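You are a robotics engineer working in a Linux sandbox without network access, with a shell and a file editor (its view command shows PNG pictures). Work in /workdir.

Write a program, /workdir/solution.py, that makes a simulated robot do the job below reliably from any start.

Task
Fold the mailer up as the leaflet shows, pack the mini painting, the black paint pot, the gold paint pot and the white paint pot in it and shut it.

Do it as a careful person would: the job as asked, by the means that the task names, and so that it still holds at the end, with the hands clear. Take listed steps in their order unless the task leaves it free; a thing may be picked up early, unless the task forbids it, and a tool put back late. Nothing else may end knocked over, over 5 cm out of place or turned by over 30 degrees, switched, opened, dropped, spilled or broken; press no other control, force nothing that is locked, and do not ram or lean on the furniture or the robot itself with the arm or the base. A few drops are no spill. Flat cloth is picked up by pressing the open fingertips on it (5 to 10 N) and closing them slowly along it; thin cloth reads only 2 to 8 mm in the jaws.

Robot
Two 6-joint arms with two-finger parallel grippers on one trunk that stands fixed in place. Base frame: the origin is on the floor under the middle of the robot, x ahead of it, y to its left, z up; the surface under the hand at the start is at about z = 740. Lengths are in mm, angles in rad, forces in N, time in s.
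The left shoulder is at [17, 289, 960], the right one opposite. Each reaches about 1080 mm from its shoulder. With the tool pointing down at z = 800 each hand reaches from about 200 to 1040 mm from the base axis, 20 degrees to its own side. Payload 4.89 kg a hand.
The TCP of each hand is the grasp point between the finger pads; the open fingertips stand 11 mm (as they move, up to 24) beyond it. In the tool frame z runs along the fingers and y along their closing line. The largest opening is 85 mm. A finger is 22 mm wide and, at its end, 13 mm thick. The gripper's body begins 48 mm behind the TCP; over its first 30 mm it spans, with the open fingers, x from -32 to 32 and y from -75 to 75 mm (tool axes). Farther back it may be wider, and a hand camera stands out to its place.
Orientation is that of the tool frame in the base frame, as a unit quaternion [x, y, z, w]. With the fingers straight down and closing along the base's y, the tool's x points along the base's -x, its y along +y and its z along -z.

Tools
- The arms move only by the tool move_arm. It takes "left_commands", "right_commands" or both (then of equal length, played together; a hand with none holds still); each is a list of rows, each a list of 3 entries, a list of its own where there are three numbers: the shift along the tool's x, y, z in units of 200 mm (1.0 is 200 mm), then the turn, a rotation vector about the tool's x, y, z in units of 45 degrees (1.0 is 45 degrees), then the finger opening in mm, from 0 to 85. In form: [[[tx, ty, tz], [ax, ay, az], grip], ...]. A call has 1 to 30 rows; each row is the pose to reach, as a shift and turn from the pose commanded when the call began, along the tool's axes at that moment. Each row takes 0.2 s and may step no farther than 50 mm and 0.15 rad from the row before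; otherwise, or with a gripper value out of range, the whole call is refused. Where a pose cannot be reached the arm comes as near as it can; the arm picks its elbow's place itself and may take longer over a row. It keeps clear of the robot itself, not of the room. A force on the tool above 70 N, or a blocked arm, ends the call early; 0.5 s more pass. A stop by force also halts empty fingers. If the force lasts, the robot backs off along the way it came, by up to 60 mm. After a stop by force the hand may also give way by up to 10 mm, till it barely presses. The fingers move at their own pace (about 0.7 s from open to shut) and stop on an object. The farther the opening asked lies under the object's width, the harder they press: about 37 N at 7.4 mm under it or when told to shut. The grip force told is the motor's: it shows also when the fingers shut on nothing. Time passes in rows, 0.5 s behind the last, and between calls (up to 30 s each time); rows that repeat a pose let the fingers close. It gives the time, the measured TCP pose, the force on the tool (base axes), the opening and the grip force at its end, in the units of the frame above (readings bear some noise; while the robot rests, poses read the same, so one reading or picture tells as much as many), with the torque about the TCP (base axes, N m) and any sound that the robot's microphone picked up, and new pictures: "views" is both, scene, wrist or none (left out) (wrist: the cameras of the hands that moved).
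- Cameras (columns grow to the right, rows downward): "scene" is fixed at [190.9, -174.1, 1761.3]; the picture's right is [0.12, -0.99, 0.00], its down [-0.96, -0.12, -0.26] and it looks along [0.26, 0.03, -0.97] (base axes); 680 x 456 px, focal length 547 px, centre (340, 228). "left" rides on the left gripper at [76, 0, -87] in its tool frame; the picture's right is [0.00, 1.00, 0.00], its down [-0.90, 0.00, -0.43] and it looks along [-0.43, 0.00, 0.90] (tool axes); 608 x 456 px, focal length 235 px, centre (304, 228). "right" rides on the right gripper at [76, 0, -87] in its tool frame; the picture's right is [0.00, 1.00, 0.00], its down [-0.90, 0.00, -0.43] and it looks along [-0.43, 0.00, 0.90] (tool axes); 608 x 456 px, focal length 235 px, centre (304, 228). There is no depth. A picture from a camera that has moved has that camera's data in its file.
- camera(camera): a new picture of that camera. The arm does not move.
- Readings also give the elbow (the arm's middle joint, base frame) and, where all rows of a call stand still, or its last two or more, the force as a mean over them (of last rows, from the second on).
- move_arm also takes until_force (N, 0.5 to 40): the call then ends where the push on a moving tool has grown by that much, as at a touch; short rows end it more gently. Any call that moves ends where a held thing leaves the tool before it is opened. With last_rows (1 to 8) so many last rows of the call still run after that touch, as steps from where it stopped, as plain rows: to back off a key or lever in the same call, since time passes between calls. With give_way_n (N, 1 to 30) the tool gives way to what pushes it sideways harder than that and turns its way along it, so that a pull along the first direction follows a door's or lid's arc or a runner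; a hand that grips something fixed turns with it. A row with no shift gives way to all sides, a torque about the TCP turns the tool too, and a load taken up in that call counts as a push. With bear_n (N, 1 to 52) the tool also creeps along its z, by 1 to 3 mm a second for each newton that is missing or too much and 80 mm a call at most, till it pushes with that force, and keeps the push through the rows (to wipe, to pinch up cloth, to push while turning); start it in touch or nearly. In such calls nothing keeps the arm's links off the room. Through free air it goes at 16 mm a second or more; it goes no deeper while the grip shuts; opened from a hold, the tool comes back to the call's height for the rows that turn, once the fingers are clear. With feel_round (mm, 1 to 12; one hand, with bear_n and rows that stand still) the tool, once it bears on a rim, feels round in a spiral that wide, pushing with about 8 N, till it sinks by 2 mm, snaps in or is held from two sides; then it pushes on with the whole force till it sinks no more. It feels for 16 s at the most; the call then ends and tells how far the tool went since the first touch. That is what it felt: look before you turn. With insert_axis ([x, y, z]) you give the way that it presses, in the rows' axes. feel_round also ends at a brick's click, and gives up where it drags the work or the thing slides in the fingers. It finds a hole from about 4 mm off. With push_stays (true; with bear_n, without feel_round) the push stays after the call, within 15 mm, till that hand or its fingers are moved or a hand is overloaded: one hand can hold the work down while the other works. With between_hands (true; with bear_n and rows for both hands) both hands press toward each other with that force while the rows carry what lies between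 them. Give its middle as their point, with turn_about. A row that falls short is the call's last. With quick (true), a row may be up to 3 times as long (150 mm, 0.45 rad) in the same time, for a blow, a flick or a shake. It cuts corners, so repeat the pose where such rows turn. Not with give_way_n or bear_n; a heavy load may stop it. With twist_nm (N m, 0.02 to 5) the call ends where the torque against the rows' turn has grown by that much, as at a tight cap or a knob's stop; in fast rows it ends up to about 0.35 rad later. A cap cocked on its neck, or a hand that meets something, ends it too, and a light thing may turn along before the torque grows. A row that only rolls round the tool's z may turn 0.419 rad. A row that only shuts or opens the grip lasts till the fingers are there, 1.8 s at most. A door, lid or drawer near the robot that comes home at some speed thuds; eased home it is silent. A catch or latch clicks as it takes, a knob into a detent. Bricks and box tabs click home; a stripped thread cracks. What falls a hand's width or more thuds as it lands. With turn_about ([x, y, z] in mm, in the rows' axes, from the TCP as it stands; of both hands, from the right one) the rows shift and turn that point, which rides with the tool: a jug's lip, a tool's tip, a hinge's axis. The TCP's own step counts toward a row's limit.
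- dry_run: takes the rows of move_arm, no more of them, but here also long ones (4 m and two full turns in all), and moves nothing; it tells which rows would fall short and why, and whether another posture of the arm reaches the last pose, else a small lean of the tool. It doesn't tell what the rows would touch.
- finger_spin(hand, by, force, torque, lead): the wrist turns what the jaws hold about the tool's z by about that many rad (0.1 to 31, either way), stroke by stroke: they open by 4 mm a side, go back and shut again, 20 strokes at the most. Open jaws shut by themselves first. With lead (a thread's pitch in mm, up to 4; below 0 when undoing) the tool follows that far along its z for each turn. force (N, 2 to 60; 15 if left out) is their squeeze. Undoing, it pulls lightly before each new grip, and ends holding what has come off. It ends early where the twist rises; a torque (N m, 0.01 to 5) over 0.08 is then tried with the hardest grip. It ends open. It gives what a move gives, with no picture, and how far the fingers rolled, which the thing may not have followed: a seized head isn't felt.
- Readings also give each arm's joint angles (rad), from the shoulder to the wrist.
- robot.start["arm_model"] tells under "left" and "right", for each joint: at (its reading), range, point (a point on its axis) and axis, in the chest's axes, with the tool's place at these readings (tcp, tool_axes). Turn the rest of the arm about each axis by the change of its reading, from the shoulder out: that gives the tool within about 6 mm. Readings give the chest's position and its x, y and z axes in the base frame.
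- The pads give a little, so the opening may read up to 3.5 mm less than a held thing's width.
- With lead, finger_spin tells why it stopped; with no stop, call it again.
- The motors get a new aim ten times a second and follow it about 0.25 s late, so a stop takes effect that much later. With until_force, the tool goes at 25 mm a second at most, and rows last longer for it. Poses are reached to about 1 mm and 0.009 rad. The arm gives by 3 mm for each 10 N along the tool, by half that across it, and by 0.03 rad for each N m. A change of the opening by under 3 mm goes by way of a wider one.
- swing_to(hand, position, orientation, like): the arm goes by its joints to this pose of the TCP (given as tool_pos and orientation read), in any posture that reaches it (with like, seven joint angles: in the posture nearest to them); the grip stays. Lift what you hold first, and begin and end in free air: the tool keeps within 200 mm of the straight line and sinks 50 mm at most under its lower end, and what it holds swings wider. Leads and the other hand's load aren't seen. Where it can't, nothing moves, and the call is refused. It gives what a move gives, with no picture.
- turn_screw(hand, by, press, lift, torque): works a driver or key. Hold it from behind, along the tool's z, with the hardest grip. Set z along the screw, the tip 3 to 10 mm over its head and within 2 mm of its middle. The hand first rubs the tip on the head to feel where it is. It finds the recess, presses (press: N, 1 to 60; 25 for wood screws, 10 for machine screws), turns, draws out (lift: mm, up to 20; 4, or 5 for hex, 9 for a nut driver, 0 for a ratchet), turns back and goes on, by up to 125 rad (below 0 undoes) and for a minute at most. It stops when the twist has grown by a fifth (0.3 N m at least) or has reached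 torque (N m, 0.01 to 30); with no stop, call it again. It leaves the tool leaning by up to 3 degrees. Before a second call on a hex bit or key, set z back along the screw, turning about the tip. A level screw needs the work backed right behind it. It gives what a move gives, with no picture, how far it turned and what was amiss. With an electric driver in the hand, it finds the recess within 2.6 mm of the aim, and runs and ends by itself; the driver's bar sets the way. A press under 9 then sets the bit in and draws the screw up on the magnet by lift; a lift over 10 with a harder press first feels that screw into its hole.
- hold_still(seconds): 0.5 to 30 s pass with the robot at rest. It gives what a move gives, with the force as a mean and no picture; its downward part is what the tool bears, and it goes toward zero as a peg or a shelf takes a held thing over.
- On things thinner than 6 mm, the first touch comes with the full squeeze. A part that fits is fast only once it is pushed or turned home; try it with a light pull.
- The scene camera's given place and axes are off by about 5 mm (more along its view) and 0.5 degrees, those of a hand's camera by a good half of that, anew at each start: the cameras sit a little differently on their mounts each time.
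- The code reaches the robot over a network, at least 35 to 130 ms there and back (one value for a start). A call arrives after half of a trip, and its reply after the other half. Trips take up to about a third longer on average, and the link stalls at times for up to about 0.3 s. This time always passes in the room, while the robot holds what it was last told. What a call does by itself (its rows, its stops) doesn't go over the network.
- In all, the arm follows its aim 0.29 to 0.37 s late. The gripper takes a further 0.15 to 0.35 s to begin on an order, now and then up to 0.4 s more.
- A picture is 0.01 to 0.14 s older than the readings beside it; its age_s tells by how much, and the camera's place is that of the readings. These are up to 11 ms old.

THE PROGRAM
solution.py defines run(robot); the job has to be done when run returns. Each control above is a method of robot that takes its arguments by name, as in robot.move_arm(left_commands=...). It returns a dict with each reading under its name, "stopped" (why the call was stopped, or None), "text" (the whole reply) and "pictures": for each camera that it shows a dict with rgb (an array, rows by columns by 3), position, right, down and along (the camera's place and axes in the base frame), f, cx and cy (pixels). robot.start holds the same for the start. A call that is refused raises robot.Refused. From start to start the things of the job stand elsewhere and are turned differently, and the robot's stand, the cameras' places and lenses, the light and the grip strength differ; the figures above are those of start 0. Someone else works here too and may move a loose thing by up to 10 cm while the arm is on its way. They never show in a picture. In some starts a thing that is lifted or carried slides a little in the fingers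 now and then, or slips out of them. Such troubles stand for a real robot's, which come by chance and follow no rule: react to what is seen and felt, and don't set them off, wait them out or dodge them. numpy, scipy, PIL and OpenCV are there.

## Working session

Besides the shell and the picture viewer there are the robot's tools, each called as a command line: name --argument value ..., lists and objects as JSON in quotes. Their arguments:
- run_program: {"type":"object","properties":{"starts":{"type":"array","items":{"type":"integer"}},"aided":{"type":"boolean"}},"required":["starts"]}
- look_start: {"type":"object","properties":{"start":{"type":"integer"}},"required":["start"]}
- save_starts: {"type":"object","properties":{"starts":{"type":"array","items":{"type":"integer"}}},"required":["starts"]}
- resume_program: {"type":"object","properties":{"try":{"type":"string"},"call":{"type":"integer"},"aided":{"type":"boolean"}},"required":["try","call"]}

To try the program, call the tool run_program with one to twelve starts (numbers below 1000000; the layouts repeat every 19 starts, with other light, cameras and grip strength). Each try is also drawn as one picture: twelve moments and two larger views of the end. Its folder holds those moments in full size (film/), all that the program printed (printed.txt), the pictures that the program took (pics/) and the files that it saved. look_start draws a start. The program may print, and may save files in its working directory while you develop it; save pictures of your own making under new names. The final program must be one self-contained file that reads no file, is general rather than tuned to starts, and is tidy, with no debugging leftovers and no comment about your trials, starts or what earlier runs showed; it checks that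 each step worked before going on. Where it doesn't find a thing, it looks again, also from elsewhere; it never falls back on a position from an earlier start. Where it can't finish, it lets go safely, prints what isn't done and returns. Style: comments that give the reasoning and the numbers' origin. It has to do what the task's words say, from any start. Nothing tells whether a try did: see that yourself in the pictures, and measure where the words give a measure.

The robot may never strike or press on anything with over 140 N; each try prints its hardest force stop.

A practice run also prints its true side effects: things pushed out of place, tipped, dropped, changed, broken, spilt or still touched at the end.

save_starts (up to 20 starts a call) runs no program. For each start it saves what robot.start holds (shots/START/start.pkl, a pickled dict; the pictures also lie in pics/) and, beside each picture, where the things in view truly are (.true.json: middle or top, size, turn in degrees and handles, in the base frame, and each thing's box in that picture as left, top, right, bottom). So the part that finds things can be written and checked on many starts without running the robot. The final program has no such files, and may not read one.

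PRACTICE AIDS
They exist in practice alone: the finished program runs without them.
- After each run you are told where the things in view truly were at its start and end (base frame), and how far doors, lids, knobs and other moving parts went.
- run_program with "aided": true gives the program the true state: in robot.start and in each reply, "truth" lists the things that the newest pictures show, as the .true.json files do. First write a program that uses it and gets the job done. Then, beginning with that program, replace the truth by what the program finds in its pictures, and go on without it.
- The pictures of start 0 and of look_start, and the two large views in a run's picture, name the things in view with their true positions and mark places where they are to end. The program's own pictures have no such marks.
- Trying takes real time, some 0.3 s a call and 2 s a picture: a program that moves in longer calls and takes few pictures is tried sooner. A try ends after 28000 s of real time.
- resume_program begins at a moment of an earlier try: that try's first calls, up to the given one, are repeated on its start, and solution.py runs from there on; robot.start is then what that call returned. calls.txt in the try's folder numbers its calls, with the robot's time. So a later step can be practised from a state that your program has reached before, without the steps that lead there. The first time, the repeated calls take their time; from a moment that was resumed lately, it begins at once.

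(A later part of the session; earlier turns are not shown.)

View /workdir/tmp/a.png

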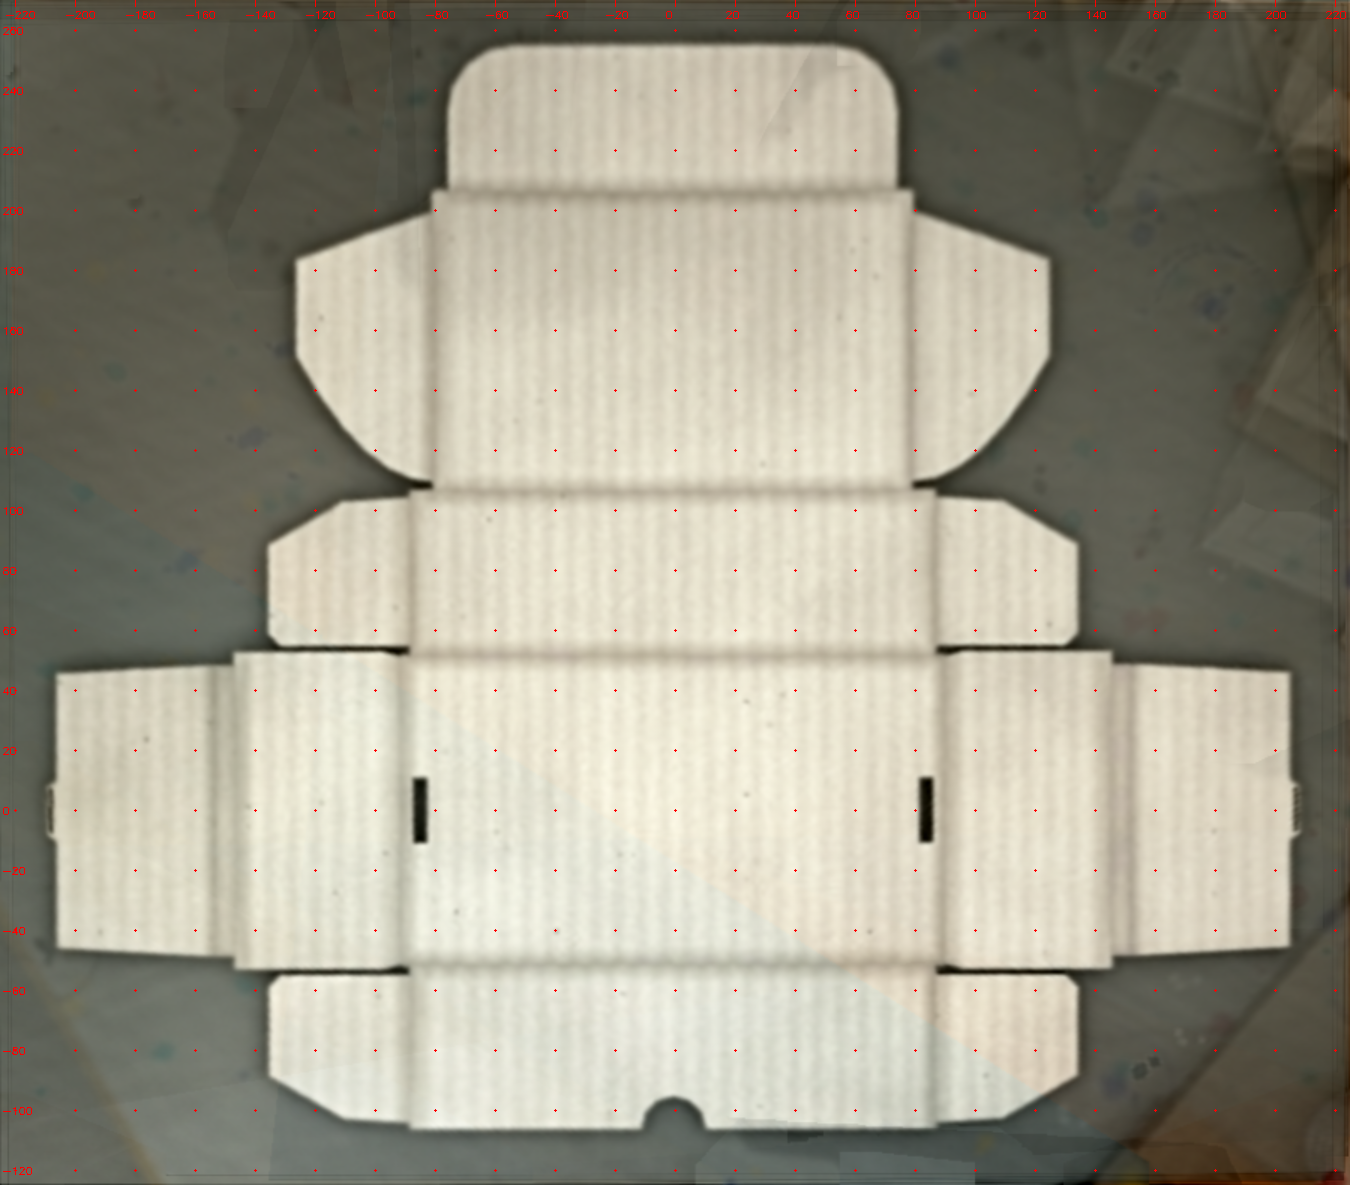

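```bash
cd /workdir; cut -c1-190 runs/032_start32/log.txt; df -h /workdir | tail -1; du -sh runs
```

```text
6s #3 press: F=0 lfe=0 rfe=-0 @[538 237 741]-95.0 t0 | l tip[-20.8  25.9   7.8] err[-0.3 -0.1 10.7] F[ 2.6 -6.8 30.3] g0.0
8s #4 press: F=0 lfe=0 rfe=-0 @[538 237 741]-95.0 t0 | l tip[-20.8  25.8   7.8] err[-1.1  4.1 14.1] F[ 2.5  0.7 37.8] g0.0
9s #5 press: F=0 lfe=0 rfe=-0 @[538 237 741]-95.0 t0 | l tip[-20.9  25.8   7.9] err[-2.   6.1 15. ] F[ 1.   6.6 40. ] g0.0
11s #6 down: F=0 lfe=0 rfe=-0 @[538 237 741]-95.0 t0 | r tip[  28.7 -126.1   -0.2] err[ 0.8 -0.2  1.2] F[ 0.3 -0.2  2.1] g0.0
13s #7 edge 0.0: F=-0 lfe=0 rfe=-0 @[538 237 741]-95.0 t0 | r tip[  28.4 -117.    -0.2] err[ 0.4 -7.2  1.2] F[  0.2 -17.6   5.8] g0.0
15s #8 lifted: F=41 lfe=0 rfe=-0 @[539 236 741]-95.0 t0 | r tip[  29.5 -103.4   35.8] err[ 1.3 -6.3  2.4] F[  5.5 -15.5   8. ] g0.0
17s #9 let go: F=16 lfe=0 rfe=-0 @[539 236 741]-95.0 t0 | r tip[  28.6 -120.8    3.5] err[0.6 0.1 0.5] F[-0.2 -0.1 -0.2] g0.0
22s #10 over: F=141 lfe=-13 rfe=-13 @[539 236 741]-94.0 t0 | r tip[ 27.5 -28.9  28.9] err[-0.4 -3.5  7.8] F[  1.9 -12.6  15.1] g0.0
31s #11 held: F=141 lfe=-14 rfe=-14 @[539 236 741]-94.0 t0 | r tip[ 27.5 -28.6  28.6] err[-0.5 -3.2  7.5] F[  2.1 -12.2  14.7] g0.0
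34s #12 released: F=84 lfe=-0 rfe=-0 @[539 236 741]-94.0 t0 | r tip[ 29.  -88.   90.4] err[ 1.  -0.7  0.4] F[-0.7 -0.4 -0.1] g0.0
35s #14 front: F=84 lfe=-0 rfe=-0 @[536 237 742]-94.0 t0
44s #18 front held: F=83 lfe=-0 rfe=-0 @[536 237 742]-94.0 t0 | l tip[-55.7 -53.5  23.1] err[-0.7  0.7 -0.1] F[ 0.1 -0.1 -0.1] g2.9
49s #19 shifted: F=83 lfe=-0 rfe=-0 @[550 280 742]0.0 t0 | l tip[-55.4 -53.9  23.2] err[-0.4  0.  -0.1] F[-0.1 -0.3  0.2] g2.9
55s #23 A:  @[550 280 742]0.0 t0
61s #25 press: F=83 B=0 Lid=0 T=0 lbe=0 rbe=0 @[550 280 742]0.0 t0 | r tip[  0.5 144.5   8.2] err[ 0.5  0.2 10.5] F[-2.7 -2.9 15.2] g85.5
63s #26 press: F=83 B=0 Lid=0 T=0 lbe=0 rbe=0 @[550 280 742]0.0 t0 | r tip[  0.6 144.5   8. ] err[ 1.5 -1.2 19.3] F[-4.5 -8.1 30.9] g85.5
64s #27 press: F=83 B=0 Lid=0 T=0 lbe=0 rbe=0 @[550 280 742]0.0 t0 | r tip[  0.3 144.5   7.9] err[ 2.7 -0.8 22.8] F[-1.4 -6.5 35.5] g85.5
66s #28 down: F=83 B=0 Lid=0 T=0 lbe=0 rbe=0 @[550 280 742]0.0 t0 | l tip[ -0.5 272.5  -0.3] err[-0.5 -0.6  1.1] F[-0.3  0.9  2.4] g0.0
68s #29 edge 0.0: F=83 B=0 Lid=0 T=1 lbe=0 rbe=0 @[550 280 742]0.0 t0 | l tip[ -0.5 265.6   0.5] err[-0.5  8.4  1.9] F[-1.1 23.8  0.4] g0.0
69s #30 edge 3.1: F=83 B=0 Lid=0 T=0 lbe=0 rbe=0 @[550 280 742]0.0 t0 | l tip[ -0.5 265.6   0.3] err[-0.5  5.5  1.7] F[-0.3 18.7  0.8] g0.0
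72s #31 lifted: F=83 B=0 Lid=0 T=41 lbe=0 rbe=0 @[550 280 742]0.0 t0 | l tip[ -0.5 254.   32.2] err[-0.6  4.6  3.9] F[-1.3 14.   6.9] g0.0
74s #32 let go: F=83 B=0 Lid=0 T=17 lbe=0 rbe=0 @[550 280 742]0.0 t0 | l tip[ -0.1 271.1   3.6] err[-0.1 -0.1  0.6] F[-0.1 -0.1 -0.3] g0.0
78s #33 flap up: F=83 B=0 Lid=0 T=98 lbe=0 rbe=0 @[550 280 742]0.0 t0 | l tip[  0.  213.4  36.3] err[0.  1.  0.2] F[1.8 4.  0.5] g0.0
80s #34 flap free: F=83 B=0 Lid=0 T=48 lbe=0 rbe=0 @[550 280 742]0.0 t0 | l tip[-55.1 262.4  15.4] err[-0.2  0.7  0.3] F[-0.4  0.7  0.1] g0.0
87s #36 press: F=83 B=-0 Lid=0 T=48 lbe=0 @[550 280 742]0.0 t0 | r tip[-132.2  -14.8    6. ] err[0.4 0.2 8.1] F[-1.9 -4.5 16.8] g0.2
88s #37 press: F=83 B=-0 Lid=0 T=48 lbe=0 @[550 280 742]0.0 t0 | r tip[-132.2  -14.8    5.9] err[ 0.9  1.6 14.4] F[-1.7 -5.3 27.4] g0.2
90s #38 press: F=83 B=-0 Lid=0 T=48 lbe=0 @[550 280 742]0.0 t0 | r tip[-132.3  -14.9    6. ] err[ 1.4  3.2 15.7] F[ 0.4  0.1 29.6] g0.2
92s #39 on flap: F=83 B=0 Lid=3 T=72 lbe=0 @[550 280 742]0.0 t0 | l tip[-53.8 220.6  15.4] err[ 1.1  1.8 -0.1] F[-0.2  4.7  0.5] g0.0
94s #40 lid 30: F=83 B=22 Lid=15 T=68 lbe=0 @[550 279 742]0.0 t0 | l tip[-54.4 190.   91.3] err[ 0.5  0.8 -0.3] F[-0.2  3.8  1.2] g0.0
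96s #41 lid 60: F=83 B=52 Lid=15 T=66 lbe=0 @[550 279 742]0.0 t0 | l tip[-54.9 126.7 143.3] err[0.  1.  0.6] F[0.8 2.6 2.8] g0.0
99s #42 lid let go: F=83 B=21 Lid=3 T=49 lbe=0 @[550 279 742]0.0 t0 | l tip[-55.  225.   18.7] err[ 0.1 -0.3 -0.3] F[-0.3  0.3 -0.2] g0.0
102s #43 under: F=83 B=69 Lid=10 T=48 lbe=0 @[550 279 742]0.0 t0 | l tip[-55.5  97.5 125.8] err[-0.5  0.5  0.3] F[ 0.   1.2 -0.3] g0.0
106s #44 over: F=83 B=144 Lid=3 T=48 lbe=-14 @[550 278 741]-1.0 t0 | l tip[-54.4  26.8  25.1] err[0.6 3.7 5.8] F[-1.  14.5 18.7] g0.0
114s #45 held: F=83 B=148 Lid=3 T=48 lbe=-28 @[550 278 741]-1.0 t0 | l tip[-54.   24.7  22.6] err[1.  1.7 3.3] F[-0.2  6.9 11. ] g0.0
117s #46 released: F=83 B=88 Lid=3 T=48 lbe=-12 @[550 278 742]-1.0 t0 | l tip[-55.  162.2  75.9] err[ 0.   0.5 -0.4] F[-0.3  0.3 -0.5] g0.0
119s #48 back: B=88 Lid=3 T=48 lbe=-12 @[548 277 742]-1.0 t0
132s #53 front held: F=83 B=87 Lid=3 T=48 lbe=-12 @[548 278 742]-1.0 t0 | l tip[-55.3 -53.3  23.1] err[-0.2  0.8 -0.1] F[ 0.2 -0.   0.1] g2.9
136s #54 shifted: F=83 B=84 Lid=3 lbe=-12 @[500 310 742]-90.0 t0 | l tip[-54.8 -54.1  23.3] err[0.2 0.  0. ] F[-0.1 -0.2  0.4] g2.9
136s #55 B: F=83 B=84 Lid=3 lbe=-12 @[500 310 742]-90.0 t0
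143s #57 ear 30: F=83 rfe=-0 rbe=36 rw=0 @[500 309 742]-90.0 t0 | r tip[127.8  39.5  13.6] err[0.5 0.5 0.6] F[ 1.1  1.3 -0.2] g0.2
154s #59 ear held: F=83 B=80 rfe=-0 rbe=165 rw=0 @[501 310 742]-90.0 t0 | r tip[55.3 32.9 12.6] err[ 0.2  0.2 -0.4] F[ 0.4 -0.6 -0.1] g0.2
156s #60 ear free: F=83 rfe=-0 rbe=97 rw=0 @[500 310 742]-90.0 t0 | r tip[111.7  18.7  13.1] err[0.1 0.3 0.2] F[0.7 0.1 0.1] g0.2
161s #62 ear 30: F=83 rfe=30 rbe=97 @[502 310 742]-89.0 t0 | r tip[125.6 -46.4  25. ] err[ 0.9 -0.2  0. ] F[ 0.1 -2.8  0.3] g0.2
170s #64 ear held: F=83 B=80 rfe=168 rbe=97 rw=0 @[500 310 742]-90.0 t0 | r tip[ 55.1 -31.9  25.4] err[0.1 0.1 0.4] F[ 0.2  0.3 -0.2] g0.2
172s #65 ear free: F=83 rfe=99 rbe=97 rw=0 @[501 310 742]-90.0 t0 | r tip[111.3 -18.3  25.1] err[ 0.1 -0.1  0.1] F[ 0.8 -0.   0.1] g0.2
172s #68 ears: F=83 rfe=99 rbe=97 rw=0 @[500 310 742]-90.0 t0
180s #71 front held: F=83 B=80 rfe=99 rbe=97 @[500 310 742]-90.0 t0 | r tip[ 56.2 -53.8  22.5] err[ 1.1  0.3 -0.7] F[ 0.   0.3 -0.2] g2.8
188s #75 ear 30: F=83 lfe=-0 lbe=35 lw=0 @[499 310 742]-90.0 t0 | l tip[-127.5   38.9   12.7] err[-0.1 -0.2 -0.2] F[-0.5  1.4 -0.6] g0.3
199s #77 ear held: F=83 B=81 lfe=-0 lbe=165 lw=0 @[500 309 742]-90.0 t0 | l tip[-54.8  32.3  13.1] err[ 0.2 -0.4  0. ] F[-0.1 -0.5 -0.1] g0.3
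201s #78 ear free: F=83 lfe=-0 lbe=97 lw=0 @[500 310 742]-90.0 t0 | l tip[-112.1   19.    13.5] err[-0.6  0.5  0.5] F[0.3 0.3 0.4] g0.3
206s #80 ear 30: F=83 B=81 lfe=31 lbe=97 @[501 309 742]-91.0 t0 | l tip[-124.7  -46.7   25. ] err[-0.  -0.4  0. ] F[ 0.3 -1.3  0.8] g0.3
216s #82 ear held: F=83 B=81 lfe=166 lbe=97 lw=0 @[500 310 742]-90.0 t0 | l tip[-54.9 -31.3  25.4] err[0.1 0.7 0.4] F[-0.5  0.3  0.2] g0.3
218s #83 ear free: F=83 lfe=98 lbe=97 lw=0 @[500 310 742]-90.0 t0 | l tip[-111.2  -18.2   25.4] err[0.  0.1 0.4] F[ 0.7 -0.7  0.5] g0.3
225s #85 squared: F=84 B=93 lbe=97 lw=6 @[499 310 742]-90.0 t1 | l tip[-108.5   57.9  110.6] err[-0.4  0.6  0.6] F[-0.5  0.6  1.2] g0.3
226s #89 ears: F=83 B=88 lfe=98 rfe=99 rbe=97 lw=1 rw=0 @[500 310 742]-90.0 t0
230s #91 tilted: F=78 B=87 lo=0 lt=1 li=-0 @[500 310 757]-90.0 t7 | r tip[ 58.  -53.9  37.1] err[0.1 0.1 0.1] F[-0.8  0.3  0. ] g2.5
233s #93 lowered: F=82 B=87 lfe=98 lo=12 lt=6 li=6 @[501 310 743]-90.0 t1 | r tip[ 55.7 -53.6  24.1] err[0.8 0.5 0.8] F[0.3 0.6 0. ] g2.9
236s #94 side up: F=82 lfe=98 lbe=97 lo=84 lt=7 li=6 @[500 310 742]-90.0 t1 | l tip[-103.8  -19.6  100. ] err[-0.9  0.3  0.6] F[-0.6  0.  -0.2] g0.3
249s #103 pushed down: F=88 B=86 lfe=95 lbe=94 lo=90 lt=97 li=42 @[500 310 742]-90.0 t0 | l tip[-73.   -3.1  19.5] err[-0.5 -0.1  0.5] F[ 0.1 -0.3  2. ] g43.1
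251s #104 pinch 32: F=88 B=86 lfe=93 lo=90 lt=98 li=53 @[500 310 742]-90.0 t0 | l tip[-76.4  -2.7  16.6] err[0.6 0.3 0.5] F[ 1.4 -0.3  1.9] g32.5
253s #105 pinch 21: F=88 B=86 lfe=89 lo=89 lt=93 li=69 @[500 312 743]-90.0 t1 | l tip[-82.4  -3.   16.1] err[0.  0.1 0. ] F[ 4.  -0.2  1.5] g23.4
254s #106 pinch 14: F=89 B=86 lfe=89 lo=89 lt=75 li=96 @[500 311 741]-90.0 t0 | l tip[-85.3  -3.   15.1] err[0.5 0.1 1. ] F[ 4.1 -0.7  3.3] g16.3
256s #107 pinch 9: F=89 B=86 lfe=90 lo=90 lt=70 li=108 @[501 311 741]-90.0 t0 | l tip[-87.9  -2.4  13.7] err[0.6 0.5 1.6] F[ 2.6 -1.5  5.5] g10.7
257s #111 pinched: F=89 B=86 lfe=90 lbe=90 lo=90 lt=71 li=109 @[501 310 742]-90.0 t0 | l tip[-88.   -2.4  13.6] err[-0.8  0.6  1.5] F[ 0.6 -1.1  6. ] g9.3
264s #115 tilted: F=89 B=86 rt=1 ri=1 @[501 311 753]-90.0 t7 | l tip[-89.3  -2.3  14.1] err[-0.5  0.6  1.5] F[-0.3 -0.1  2.7] g9.3
266s #117 lowered: F=89 ro=12 rt=7 ri=6 @[501 310 742]-90.0 t1 | l tip[-87.6  -2.3  13.7] err[-0.4  0.6  1.6] F[-2.3  1.3  5.2] g9.3
270s #118 side up: ro=84 rt=7 ri=6 @[500 310 742]-90.0 t0 | r tip[103.1 -20.2 100.1] err[ 0.3 -0.2  0.6] F[ 0.6 -0.  -0.3] g0.0
282s #126 pushed down: F=89 rfe=95 rbe=94 ro=90 rt=98 ri=42 @[500 310 741]-90.0 t0 | r tip[72.9 -3.7 19.5] err[ 0.4 -0.7  0.6] F[-0.9 -0.3  1.3] g42.4
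283s #127 pinch 32: F=89 rfe=92 ro=90 rt=98 ri=53 @[500 310 741]-90.0 t0 | r tip[76.9 -3.7 16. ] err[-0.  -0.6  0. ] F[-2.8 -1.1  0.6] g32.2
285s #128 pinch 21: F=89 rfe=89 ro=89 rt=95 ri=66 @[500 309 742]-90.0 t0 | r tip[81.6 -3.2 16.2] err[-0.8 -0.1  0.1] F[-4.1 -0.2 -0.7] g23.6
287s #129 pinch 14: rfe=89 ro=89 rt=79 ri=89 @[500 309 741]-90.0 t0 | r tip[85.  -3.1 16.5] err[-0.8 -0.   2.4] F[-1.1 -0.6  4.2] g17.9
   STOP 130 stopped in row 2 (right hand): the held thing left the tool; the commanded pose is now the measured one
   SOUND 131 heard: click
290s #131 pinch 9: rfe=90 ro=90 rt=80 ri=100 @[500 310 742]-90.0 t0 | r tip[88.  -2.5 12.6] err[-0.4  0.5  0.6] F[ 0.2 -0.4  1.4] g9.5
292s #135 pinched: rfe=90 rbe=90 ro=90 rt=81 ri=100 @[500 310 742]-90.0 t0 | r tip[87.5 -3.  12.3] err[ 0.3 -0.   0.3] F[2.3 0.3 0.5] g9.1
300s #143 end: rfe=89 lbe=90 rbe=90 lo=90 lt=74 li=105 ro=90 rt=81 ri=98 lw=1 rw=0 @[500 310 741]-90.0 t0
/dev/vda        252G  1.9G   80G   3% /
465M	runs
```

```bash
cd /workdir && ls -la . src dev && cat mk.sh last.sh && cat src/a_motion.py
```

```text
.:
total 80
drwxr-xr-x 10 agent agent  4096 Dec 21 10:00 .
drwxr-xr-x 22 root  root   4096 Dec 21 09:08 ..
drwxr-xr-x  2 agent agent  4096 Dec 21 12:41 __pycache__
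drwxr-xr-x  2 agent agent  4096 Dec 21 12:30 dev
-rwxr-xr-x  1 agent agent   111 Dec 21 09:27 last.sh
-rwxr-xr-x  1 agent agent   118 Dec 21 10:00 mk.sh
drwxr-xr-x  2 agent agent  4096 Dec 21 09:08 pics
drwxr-xr-x 50 agent agent  4096 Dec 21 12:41 runs
drwxr-xr-x 21 agent agent  4096 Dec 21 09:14 shots
-rw-r--r--  1 agent agent 31051 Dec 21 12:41 solution.py
drwxr-xr-x  2 agent agent  4096 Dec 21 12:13 src
drwxr-xr-x  3 agent agent  4096 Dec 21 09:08 start0
drwxr-xr-x  2 agent agent  4096 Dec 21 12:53 tmp

dev:
total 88
drwxr-xr-x  2 agent agent 4096 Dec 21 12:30 .
drwxr-xr-x 10 agent agent 4096 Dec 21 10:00 ..
-rw-r--r--  1 agent agent 5448 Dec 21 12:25 chk.py
-rw-r--r--  1 agent agent 2754 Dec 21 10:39 dbg.py
-rw-r--r--  1 agent agent  751 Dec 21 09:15 e1.py
-rw-r--r--  1 agent agent 2329 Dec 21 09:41 e2.py
-rw-r--r--  1 agent agent  536 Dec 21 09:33 e3.py
-rw-r--r--  1 agent agent  998 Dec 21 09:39 e4.py
-rw-r--r--  1 agent agent 1336 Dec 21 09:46 e5.py
-rw-r--r--  1 agent agent  923 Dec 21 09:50 e6.py
-rw-r--r--  1 agent agent 1221 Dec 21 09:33 kin.py
-rw-r--r--  1 agent agent  872 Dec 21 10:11 lay.py
-rw-r--r--  1 agent agent 5440 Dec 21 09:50 lib0.py
-rw-r--r--  1 agent agent 1595 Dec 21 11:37 m1.py
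-rw-r--r--  1 agent agent  995 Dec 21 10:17 m2.py
-rw-r--r--  1 agent agent  841 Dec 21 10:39 m3.py
-rw-r--r--  1 agent agent  716 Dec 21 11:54 m4.py
-rw-r--r--  1 agent agent  939 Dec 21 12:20 m5.py
-rw-r--r--  1 agent agent  405 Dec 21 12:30 m6.py
-rw-r--r--  1 agent agent 1148 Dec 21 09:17 util.py

src:
total 44
drwxr-xr-x  2 agent agent  4096 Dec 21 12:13 .
drwxr-xr-x 10 agent agent  4096 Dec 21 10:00 ..
-rw-r--r--  1 agent agent  8521 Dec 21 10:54 a_motion.py
-rw-r--r--  1 agent agent 11839 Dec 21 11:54 d_fold.py
-rw-r--r--  1 agent agent  2805 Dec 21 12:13 e_pack.py
-rw-r--r--  1 agent agent  4727 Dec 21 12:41 f_shut.py
#!/bin/bash
cd /workdir; cat src/*.py dev/dbg.py dev/$1.py > solution.py; python3 -m py_compile solution.py; date +%T
#!/bin/bash
d=$(ls -d /workdir/runs/* | tail -1); echo $d $(date +%T); cut -c1-220 $d/log.txt | tail -${1:-60}
import re

import cv2
import numpy as np
from scipy.spatial.transform import Rotation

HANDS = ("left", "right")
UP = np.array([0.0, 0.0, 1.0])
# Fingers straight down, camera on the +x side.
UPRIGHT = np.diag([1.0, -1.0, -1.0])
PAD_HALF_WIDTH = 11.0
PAD_THICKNESS = 8.0


class Trouble(Exception):
    """A step did not work and cannot be mended."""


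def cos(deg):
    return np.cos(np.radians(deg))


def sin(deg):
    return np.sin(np.radians(deg))


def heading(deg):
    return np.array([cos(deg), sin(deg), 0.0])


def turn(axis, deg):
    return Rotation.from_rotvec(np.radians(deg) * np.asarray(axis, float)).as_matrix()


def wrap(deg, period=360.0):
    return (deg + period / 2) % period - period / 2


def aim(camera, lean=0.0, toward=None):
    """Tool axes: camera on the side `camera` (a heading), the hand leaning by `lean` to `toward`."""
    toward = camera if toward is None else toward
    return turn(heading(toward + 90), lean) @ turn(UP, camera) @ UPRIGHT


def tip_reach(gap):
    """How far the fingertips stand beyond the TCP: they ride on 57.5 mm links, 11 mm open to 24 shut."""
    return np.sqrt(57.5 ** 2 - (gap / 2 - 5.7) ** 2) - 33.0


def split(axes):
    """A hand's axes as its lean (a level rotation vector) and its spin from the rest pose (degrees)."""
    body = -axes[:, 2]
    hinge = np.cross(UP, body)
    size = np.linalg.norm(hinge)
    lean = hinge / size * np.arctan2(size, body[2]) if size > 1e-9 else np.zeros(3)
    side = Rotation.from_rotvec(-lean).apply(axes[:, 0])
    return lean, wrap(np.degrees(np.arctan2(side[1], side[0])) - 180)


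def blend(first, second, share):
    """Axes between two others. The spin never crosses 180 degrees, where the wrist's range ends."""
    (lean0, spin0), (lean1, spin1) = split(first), split(second)
    lean = Rotation.from_rotvec(lean0 + share * (lean1 - lean0)).as_matrix()
    return lean @ turn(UP, 180 + spin0 + share * (spin1 - spin0)) @ UPRIGHT


class Pose:
    """A hand's TCP, tool axes and finger opening in the base frame."""

    def __init__(self, at, axes, grip):
        self.at, self.axes, self.grip = np.asarray(at, float), axes, float(grip)

    def shifted(self, by):
        return Pose(self.at + by, self.axes, self.grip)

    def raised(self, by):
        return self.shifted(by * UP)

    def swung(self, pivot, axis, deg):
        return Pose(pivot + turn(axis, deg) @ (self.at - pivot), turn(axis, deg) @ self.axes, self.grip)

    def gripping(self, grip):
        return Pose(self.at, self.axes, grip)

    @property
    def tip(self):
        return self.at + self.axes[:, 2] * tip_reach(self.grip)


class Frame:
    """A level frame on the table: origin and yaw (degrees) in the base frame."""

    def __init__(self, origin, yaw):
        self.origin, self.yaw = np.asarray(origin, float), float(yaw)
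        self.axes = turn(UP, yaw)

    def world(self, point):
        return self.origin + np.asarray(point, float) @ self.axes.T

    def local(self, point):
        return (np.asarray(point, float) - self.origin) @ self.axes

    def pose(self, point, axes, grip=0.0, gap=None, spot=(0.0, 0.0)):
        """The pose that puts the fingertips' middle (or `spot`, tool x and y from it) at `point`."""
        offset = np.array([spot[0], spot[1], tip_reach(grip if gap is None else gap)])
        return Pose(self.world(np.asarray(point, float) - axes @ offset), self.axes @ axes, grip)


class Arms:
    """Turns lists of poses into move_arm rows and keeps track of the commanded poses."""

    def __init__(self, robot):
        self.robot = robot
        self.reply = robot.start
        self.sent = {hand: self.measured(hand) for hand in HANDS}
        self.heard = ""

    def gap(self, hand):
        return self.reply[hand + "_finger_gap"]

    def measured(self, hand):
        axes = Rotation.from_quat(self.reply[hand + "_orientation"]).as_matrix()
        return Pose(self.reply[hand + "_tool_pos"], axes, np.clip(self.gap(hand), 0, 85))

    def force(self, hand):
        return np.array(self.reply.get(hand + "_mean force", self.reply[hand + "_wrist_force"]))

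    @staticmethod
    def _steps(start, poses, step):
        """Rows of at most `step` mm and 0.14 rad (the limit is 0.15)."""
        rows = []
        for goal in poses:
            (lean0, spin0), (lean1, spin1) = split(start.axes), split(goal.axes)
            angle = np.hypot(np.linalg.norm(lean1 - lean0), np.radians(spin1 - spin0))
            count = max(1, int(np.ceil(max(np.linalg.norm(goal.at - start.at) / step, angle / 0.13) - 1e-6)))
            for k in range(1, count + 1):
                share = k / count
                rows.append(Pose(start.at + share * (goal.at - start.at),
                                 blend(start.axes, goal.axes, share), goal.grip))
            start = goal
        return rows

    def _commands(self, hand, rows):
        base = self.sent[hand]
        return [[(base.axes.T @ (row.at - base.at) / 200).tolist(),
                 (Rotation.from_matrix(base.axes.T @ row.axes).as_rotvec() / (np.pi / 4)).tolist(),
                 float(np.clip(row.grip, 0, 85))] for row in rows]

    @staticmethod
    def _row(why, count):
        """The number of the row in which a call stopped."""
        found = re.search(r"row (\d+)", why)
        return min(int(found.group(1)), count) if found else count

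    def _after_stop(self, hand, rows, why):
        """The commanded pose that the robot keeps after a call that ended early."""
        now, index = self.measured(hand), self._row(why, len(rows))
        if "row's line" not in why:
            return now.gripping(rows[index - 1].grip)
        first, second = ([self.sent[hand]] + rows)[index - 1:index + 1]
        way = second.at - first.at
        share = (now.at - first.at) @ way / (way @ way) if way @ way > 1e-9 else 0.0
        return Pose(first.at + share * way, blend(first.axes, second.axes, np.clip(share, 0, 1)), second.grip)

    def _plan(self, ways, step, rest):
        plans = {hand: self._steps(self.sent[hand], poses, step) for hand, poses in ways.items()}
        count = max(len(rows) for rows in plans.values()) + rest
        return {hand: rows + rows[-1:] * (count - len(rows)) for hand, rows in plans.items()}

    def move(self, ways, step=45.0, rest=0, carrying=False, **options):
        """Plays {hand: poses} together, then `rest` still rows. Returns why it stopped early, or None."""
        plans = self._plan(ways, step, rest)
        while all(plans.values()):
            parts = {hand: rows[:30] for hand, rows in plans.items()}
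            commands = {hand + "_commands": self._commands(hand, rows) for hand, rows in parts.items()}
            self.reply = self.robot.move_arm(views="none", **commands, **options)
            self.heard += " ".join(line for line in self.reply["text"].splitlines() if "sound" in line)
            why = self.reply["stopped"]
            short = [key for key in self.reply if "out of reach" in key]
            for hand, rows in parts.items():
                if any(key.startswith(hand) for key in short):
                    self.sent[hand] = self.measured(hand).gripping(rows[-1].grip)
                else:
                    self.sent[hand] = self._after_stop(hand, rows, why) if why else rows[-1]
            if short:
                raise Trouble(f"{short[0]}: {self.reply[short[0]]}")
            if not why:
                plans = {hand: rows[30:] for hand, rows in plans.items()}
            elif "passed its limit" in why:
                raise Trouble(why)
            elif "left the tool" in why and not carrying:
                # Open fingers that were pressed on the card read like a grip, so lifting them reads like a loss.
                done = self._row(why, len(next(iter(parts.values())))) - 1
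                plans = self._plan({hand: rows[done:] for hand, rows in plans.items()}, 49.0, 0)
            else:
                return why
        return None

    def go(self, hand, *poses, **options):
        return self.move({hand: poses}, **options)

    def wait(self, seconds):
        self.reply = self.robot.hold_still(seconds=seconds)

    def grip(self, hand, grip):
        return self.go(hand, self.sent[hand].gripping(grip))

    def over(self, hand, goal, height):
        """Poses that take a hand up to where its tips are at `height`, across, and down to `goal`."""
        start = self.sent[hand]
        return [start.raised(max(0.0, height - start.tip[2])), goal.raised(max(0.0, height - goal.tip[2])), goal]
```

```bash
cd /workdir && cat src/d_fold.py
```

```text
CARD = 2.8
MID = CARD / 2
WALL_Y, WALL_H = 51.4, 55.5
LID_Y, FLAP_Y, FLAP_LEN = 106.5, 206.0, 48.0
SIDE_X, EAR_X, WING_X = 90.6, 87.2, 79.5
SIDE_LEN = 114.6
HAND_OF = {1: "right", -1: "left"}


def mirror(side, deg):
    """A heading meant for the mailer's right side (side 1), as it is on the given side."""
    return deg if side > 0 else 180 - deg


class Job:
    def __init__(self, robot):
        self.arms = Arms(robot)
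        self.table = 740.0
        self.box = None

    def locate(self):
        self.arms.robot.camera(camera="scene")
        self.box = true_frame(self.arms.robot)

    def bring(self, height, **goals):
        """Takes hands to their goals by way of the given height above the table."""
        self.arms.move({hand: self.arms.over(hand, goal, self.table + height) for hand, goal in goals.items()}, rest=1)

    def holder(self, x, y, toward, lean, grip=0.0):
        """The pose, leaning over its camera, whose fingertips' lowest edge just touches the card at x, y."""
        return self.box.pose([x, y, CARD], aim(toward, lean), grip, spot=(PAD_HALF_WIDTH, 0.0))

    def press(self, hand, touch, newtons, brace=(0.0, 0.0)):
        """Presses on the card and leans `brace` (N, the mailer's axes) against the other hand's push to come."""
        arms, wanted = self.arms, newtons * UP - self.box.axes @ [*brace, 0.0]
        arms.go(hand, touch.raised(-newtons / 3.4), step=8, rest=2)
        for _ in range(4):
            note(self, "press", hand)
            force = arms.force(hand)
            if np.abs(force - wanted).max() < 3.5:
                return
            sunk = max(1.0, arms.measured(hand).at[2] - arms.sent[hand].at[2])
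            stiffness = np.array([3.0, 3.0, np.clip(force[2] / sunk, 2.0, 3.5)])
            arms.go(hand, arms.sent[hand].shifted(np.clip((force - wanted) / stiffness, -9, 9)), step=8, rest=2)
        if arms.force(hand)[2] < 0.7 * newtons:
            raise Trouble("the mailer is not under the holding hand")

    def crease(self, hinge, out):
        """Poses of the shut fingers outside a crease: their inner tip edge u from it and z above the table."""
        def at(u, z, lean=0.0):
            return self.box.pose(np.array([*hinge, z]) + u * heading(out), aim(out, lean), spot=(-PAD_HALF_WIDTH, 0.0))
        return at

    def lift_edge(self, hand, at, out, length, push):
        arms, outward = self.arms, self.box.axes @ heading(out)
        arms.go(hand, at(length + 8, -1.4), step=8, rest=1)
        note(self, "down", hand)
        r = u = length - push / 2.0
        for _ in range(5):
            arms.go(hand, at(u, -1.4), step=5, rest=2)
            force = arms.force(hand) @ outward
            note(self, "edge %.1f" % (u - r), hand)
            if abs(force - push) < push / 5:
                break
            u -= np.clip((push - force) / 2.2, -4, 4)
        shift = u - r
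        arms.go(hand, *[at(shift + r * cos(a), (r + 2) * sin(a)) for a in (3, 6, 10, 14, 19, 24, 30, 36, 43)], step=length / 7)
        note(self, "lifted", hand)
        arms.go(hand, at(shift + length * 0.98, length * 0.35), at(shift + length + 3, max(3.0, length * 0.25 - 11)), step=15)
        note(self, "let go", hand)
        return [at((length - 4) * cos(a) + MID * sin(a), max(3.0, length * sin(a) - 11)) for a in range(14, 87, 6)]

    @staticmethod
    def on_face(at, angle, r, lean=0.0):
        return at(r * cos(angle) + MID * sin(angle), MID + r * sin(angle) - MID * cos(angle), lean)

    def raise_front(self):
        arms = self.arms
        touch = self.holder(-30, 26, np.clip(90 - self.box.yaw, 90, 180), 33)
        at = self.crease((28, -WALL_Y), -90)
        self.bring(100, left=touch.raised(15), right=at(WALL_H + 8, 15))
        self.press("left", touch, 40, (0, -7))
        rise = self.lift_edge("right", at, -90, WALL_H, 17)
        arms.go("right", *rise, *[self.on_face(at, a, 42) for a in np.linspace(90, 151, 8)], step=9, rest=3)
        note(self, "over", "right")
        arms.wait(8)
        note(self, "held", "right")
        arms.go("right", *[self.on_face(at, a, 42) for a in (135, 118, 100)], at(22, 45), at(25, 90), step=20)
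        note(self, "released", "right")
        arms.go("left", touch.raised(80))

    def shift_box(self, *stations, lean=0.0):
        """Carries the mailer by its front wall; the left hand keeps its hold."""
        self.take_front(-1, lean)
        way = []
        for start, end in zip((self.box,) + stations, stations):
            for share in np.linspace(0, 1, 2 + int(abs(end.yaw - start.yaw) / 15))[1:]:
                self.box = Frame(start.origin + share * (end.origin - start.origin),
                                 start.yaw + share * (end.yaw - start.yaw))
                way.append(self.on_front(-1, 83, lean=lean))
        self.arms.go("left", *way, step=30, rest=2, carrying=True)
        note(self, "shifted", "left")

    def raise_back(self):
        arms = self.arms
        touch = self.holder(0, 135, -90, 33, 85)
        at = self.crease((0, FLAP_Y), 90)
        self.bring(100, right=touch.raised(15), left=at(FLAP_LEN + 8, 15))
        self.press("right", touch, 38, (0, 7))
        rise = self.lift_edge("left", at, 90, FLAP_LEN, 17)
        arms.go("left", *rise, self.on_face(at, 90, 35), self.on_face(at, 100, 35), step=9, rest=2)
        note(self, "flap up", "left")

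        at, reach = self.crease((-55, WALL_Y), 90), FLAP_Y - WALL_Y
        arms.go("left", at(reach + 45, 35), at(reach + 45, 18, 15), step=25)
        note(self, "flap free", "left")
        touch = self.holder(-143, -15, 180, 21)
        arms.go("right", *arms.over("right", touch.raised(15), self.table + 100), rest=1)
        self.press("right", touch, 30)
        on_flap = lambda a: at((reach + 2) * cos(a) - 17 * sin(a), MID + (reach + 2) * sin(a) + 17 * cos(a), 15)
        arms.go("left", on_flap(0), step=10, rest=2)
        note(self, "on flap", "left")
        arms.go("left", *[on_flap(a) for a in range(5, 31, 5)], step=15, rest=2)
        note(self, "lid 30", "left")
        arms.go("left", *[on_flap(a) for a in range(35, 61, 5)], step=15, rest=2)
        note(self, "lid 60", "left")
        arms.go("left", *[on_flap(a) for a in (50, 40, 30)], at(reach + 15, 85, 25), at(reach + 10, 25, 33), step=30)
        note(self, "lid let go", "left")
        under = [at(reach * cos(a) - 10, MID + reach * sin(a) - 17, 33) for a in range(15, 61, 9)]
        behind = lambda a: self.on_face(at, a, np.interp(a, [75, 115], [135, 44]), np.interp(a, [100, 140], [33, 10]))
        arms.go("left", *under, *[behind(a) for a in (67, 75)], step=25, rest=2)
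        note(self, "under", "left")
        arms.go("left", *[behind(a) for a in np.linspace(81, 155, 11)], step=18, rest=3)
        note(self, "over", "left")
        arms.wait(8)
        note(self, "held", "left")
        arms.go("left", *[self.on_face(at, a, 44, lean) for a, lean in ((135, 15), (120, 22), (105, 28))], at(25, 45, 33), at(100, 80, 20), step=25)
        note(self, "released", "left")
        arms.go("right", touch.shifted(self.box.axes @ [-10, 0, 30]), touch.shifted(self.box.axes @ [-20, -100, 100]))

    def on_front(self, side, angle, grip=0.0, lean=15.0):
        """The pose that grips the front wall toward one end, with the wall at `angle`."""
        axes = turn([1, 0, 0], 90 - angle) @ aim(mirror(side, 0), lean)
        return self.box.pose([side * 55, -WALL_Y - 22 * cos(angle), MID + 22 * sin(angle)], axes, grip, gap=CARD)

    def take_front(self, side, lean=15.0):
        arms, hand, grasp = self.arms, HAND_OF[side], self.on_front(side, 83, 36, lean)
        self.bring(100, **{hand: grasp.shifted(-50 * grasp.axes[:, 2])})
        arms.go(hand, grasp, step=20, rest=1)
        arms.grip(hand, 0)
        note(self, "front held", hand)

    def let_go(self, hand, grip=30):
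        self.arms.grip(hand, grip)
        pose = self.arms.sent[hand]
        self.arms.go(hand, pose.shifted(-60 * pose.axes[:, 2]), step=25)

    def tuck_ear(self, side, end):
        arms, hand = self.arms, HAND_OF[side]

        def at(angle, off=0.0):
            along, out = heading(mirror(side, -end * angle)), heading(mirror(side, end * (90 - angle)))
            if end > 0:
                axes = aim(mirror(side, -np.clip(angle, 0, 90)), np.interp(angle, [40, 120], [35, 22]))
            else:
                axes = turn([0, side, 0], np.interp(angle, [95, 155], [29, 5])) @ aim(-90, np.interp(angle, [95, 155], [3, 9]))
            half = PAD_HALF_WIDTH * abs(axes[:, 0] @ out) + PAD_THICKNESS * abs(axes[:, 1] @ out)
            radius = np.interp(angle, [40, 80], [41, 35]) if end > 0 else 35
            return self.box.pose([side * EAR_X, end * WALL_Y, 13 if end > 0 else 25] + radius * along + (MID + half + off) * out, axes)
        self.bring(90, **{hand: at(-25, 8).shifted(self.box.axes @ [side * 40, 0, 0])})
        arms.go(hand, at(-25, 8), *[at(a) for a in range(-20, 31, 10)], step=15)
        note(self, "ear 30", hand)
        arms.go(hand, *[at(a) for a in range(40, 171, 10)], step=15, rest=3)
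        arms.wait(5)
        note(self, "ear held", hand)
        arms.go(hand, *[at(a) for a in (150, 135, 120, 105, 90)], at(85, 12), step=20)
        note(self, "ear free", hand)

    def square_back(self, side):
        arms, hand = self.arms, HAND_OF[side]
        at = lambda x, y: self.box.pose([side * x, y, 110], aim(mirror(side, 0), 8))
        arms.go(hand, arms.sent[hand].raised(50), at(190, 0), at(190, 110), at(108, 110))
        arms.go(hand, at(108, WALL_Y + PAD_THICKNESS - 2), step=12, rest=2)
        note(self, "squared", hand)
        arms.go(hand, at(108, 85), at(190, 85))

    def roll_side(self, side, pivot):
        arms, hand, holder, out = self.arms, HAND_OF[side], HAND_OF[-side], mirror(side, 0)
        at, held = self.crease((side * SIDE_X, -20), out), arms.sent[holder]
        tilt = np.degrees(np.arcsin(38 / (pivot + SIDE_X + SIDE_LEN)))
        self.bring(90, **{hand: at(SIDE_LEN + 15, 15, 33)})
        arms.go(holder, held.swung(self.box.world([-side * pivot, 0, 0]), self.box.axes @ [0, -side, 0], tilt), step=8, rest=1)
        note(self, "tilted", holder)
        arms.go(hand, at(SIDE_LEN - 14, 15, 33), step=15, rest=1)
        under = [at(SIDE_LEN * cos(a) - 10, MID + SIDE_LEN * sin(a) - 17, 33) for a in range(19, 61, 7)]
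        arms.move({holder: [held], hand: under[:1]}, step=6)
        note(self, "lowered", holder)
        arms.go(hand, *under[1:], self.on_face(at, 66, 100, 33), self.on_face(at, 78, 100, 22), self.on_face(at, 90, 100, 10), step=15, rest=3)
        note(self, "side up", hand)
        arms.go(hand, self.on_face(at, 70, 100, 20), at(SIDE_LEN, 85, 20))

        def pusher(x, z, y=-14.0, gap=43.0):
            """The pose with the inner finger's back at x and its tip at z."""
            return self.box.pose([side * x, y, z], aim(-90, 12), gap, spot=(0, side * (PAD_THICKNESS + gap / 2)))
        def see(tag):
            refresh(self); note(self, tag, hand)
        if pivot > 100:
            arms.go(holder, self.on_front(-side, 89))
        arms.go(hand, pusher(SIDE_X + SIDE_LEN + 5, 50))
        arms.go(hand, *[pusher(SIDE_X + SIDE_LEN * cos(a) + MID, SIDE_LEN * sin(a) - 14) for a in range(34, 91, 8)], step=18)
        arms.go(hand, *[pusher(EAR_X + 44 * cos(a) + 3 * sin(a), 57 + 44 * sin(a) - 2 * cos(a)) for a in range(100, 181, 10)], step=12)
        arms.go(hand, pusher(43, 38, -8), pusher(43, 19, -3), step=8, rest=1)
        see("pushed down")
        arms.heard = ""
        for gap, z in ((32, 16), (21, 16), (14, 14), (9, 12)):
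            arms.go(hand, pusher(SIDE_X + MID + 1 - gap - PAD_THICKNESS, z, -3, gap), rest=1)
            note(self, "pinch %d" % gap, hand)
        arms.go(hand, self.box.pose([side * EAR_X, -3, 12], aim(-90, 12), 0, gap=9), rest=2)
        see("pinched")
```

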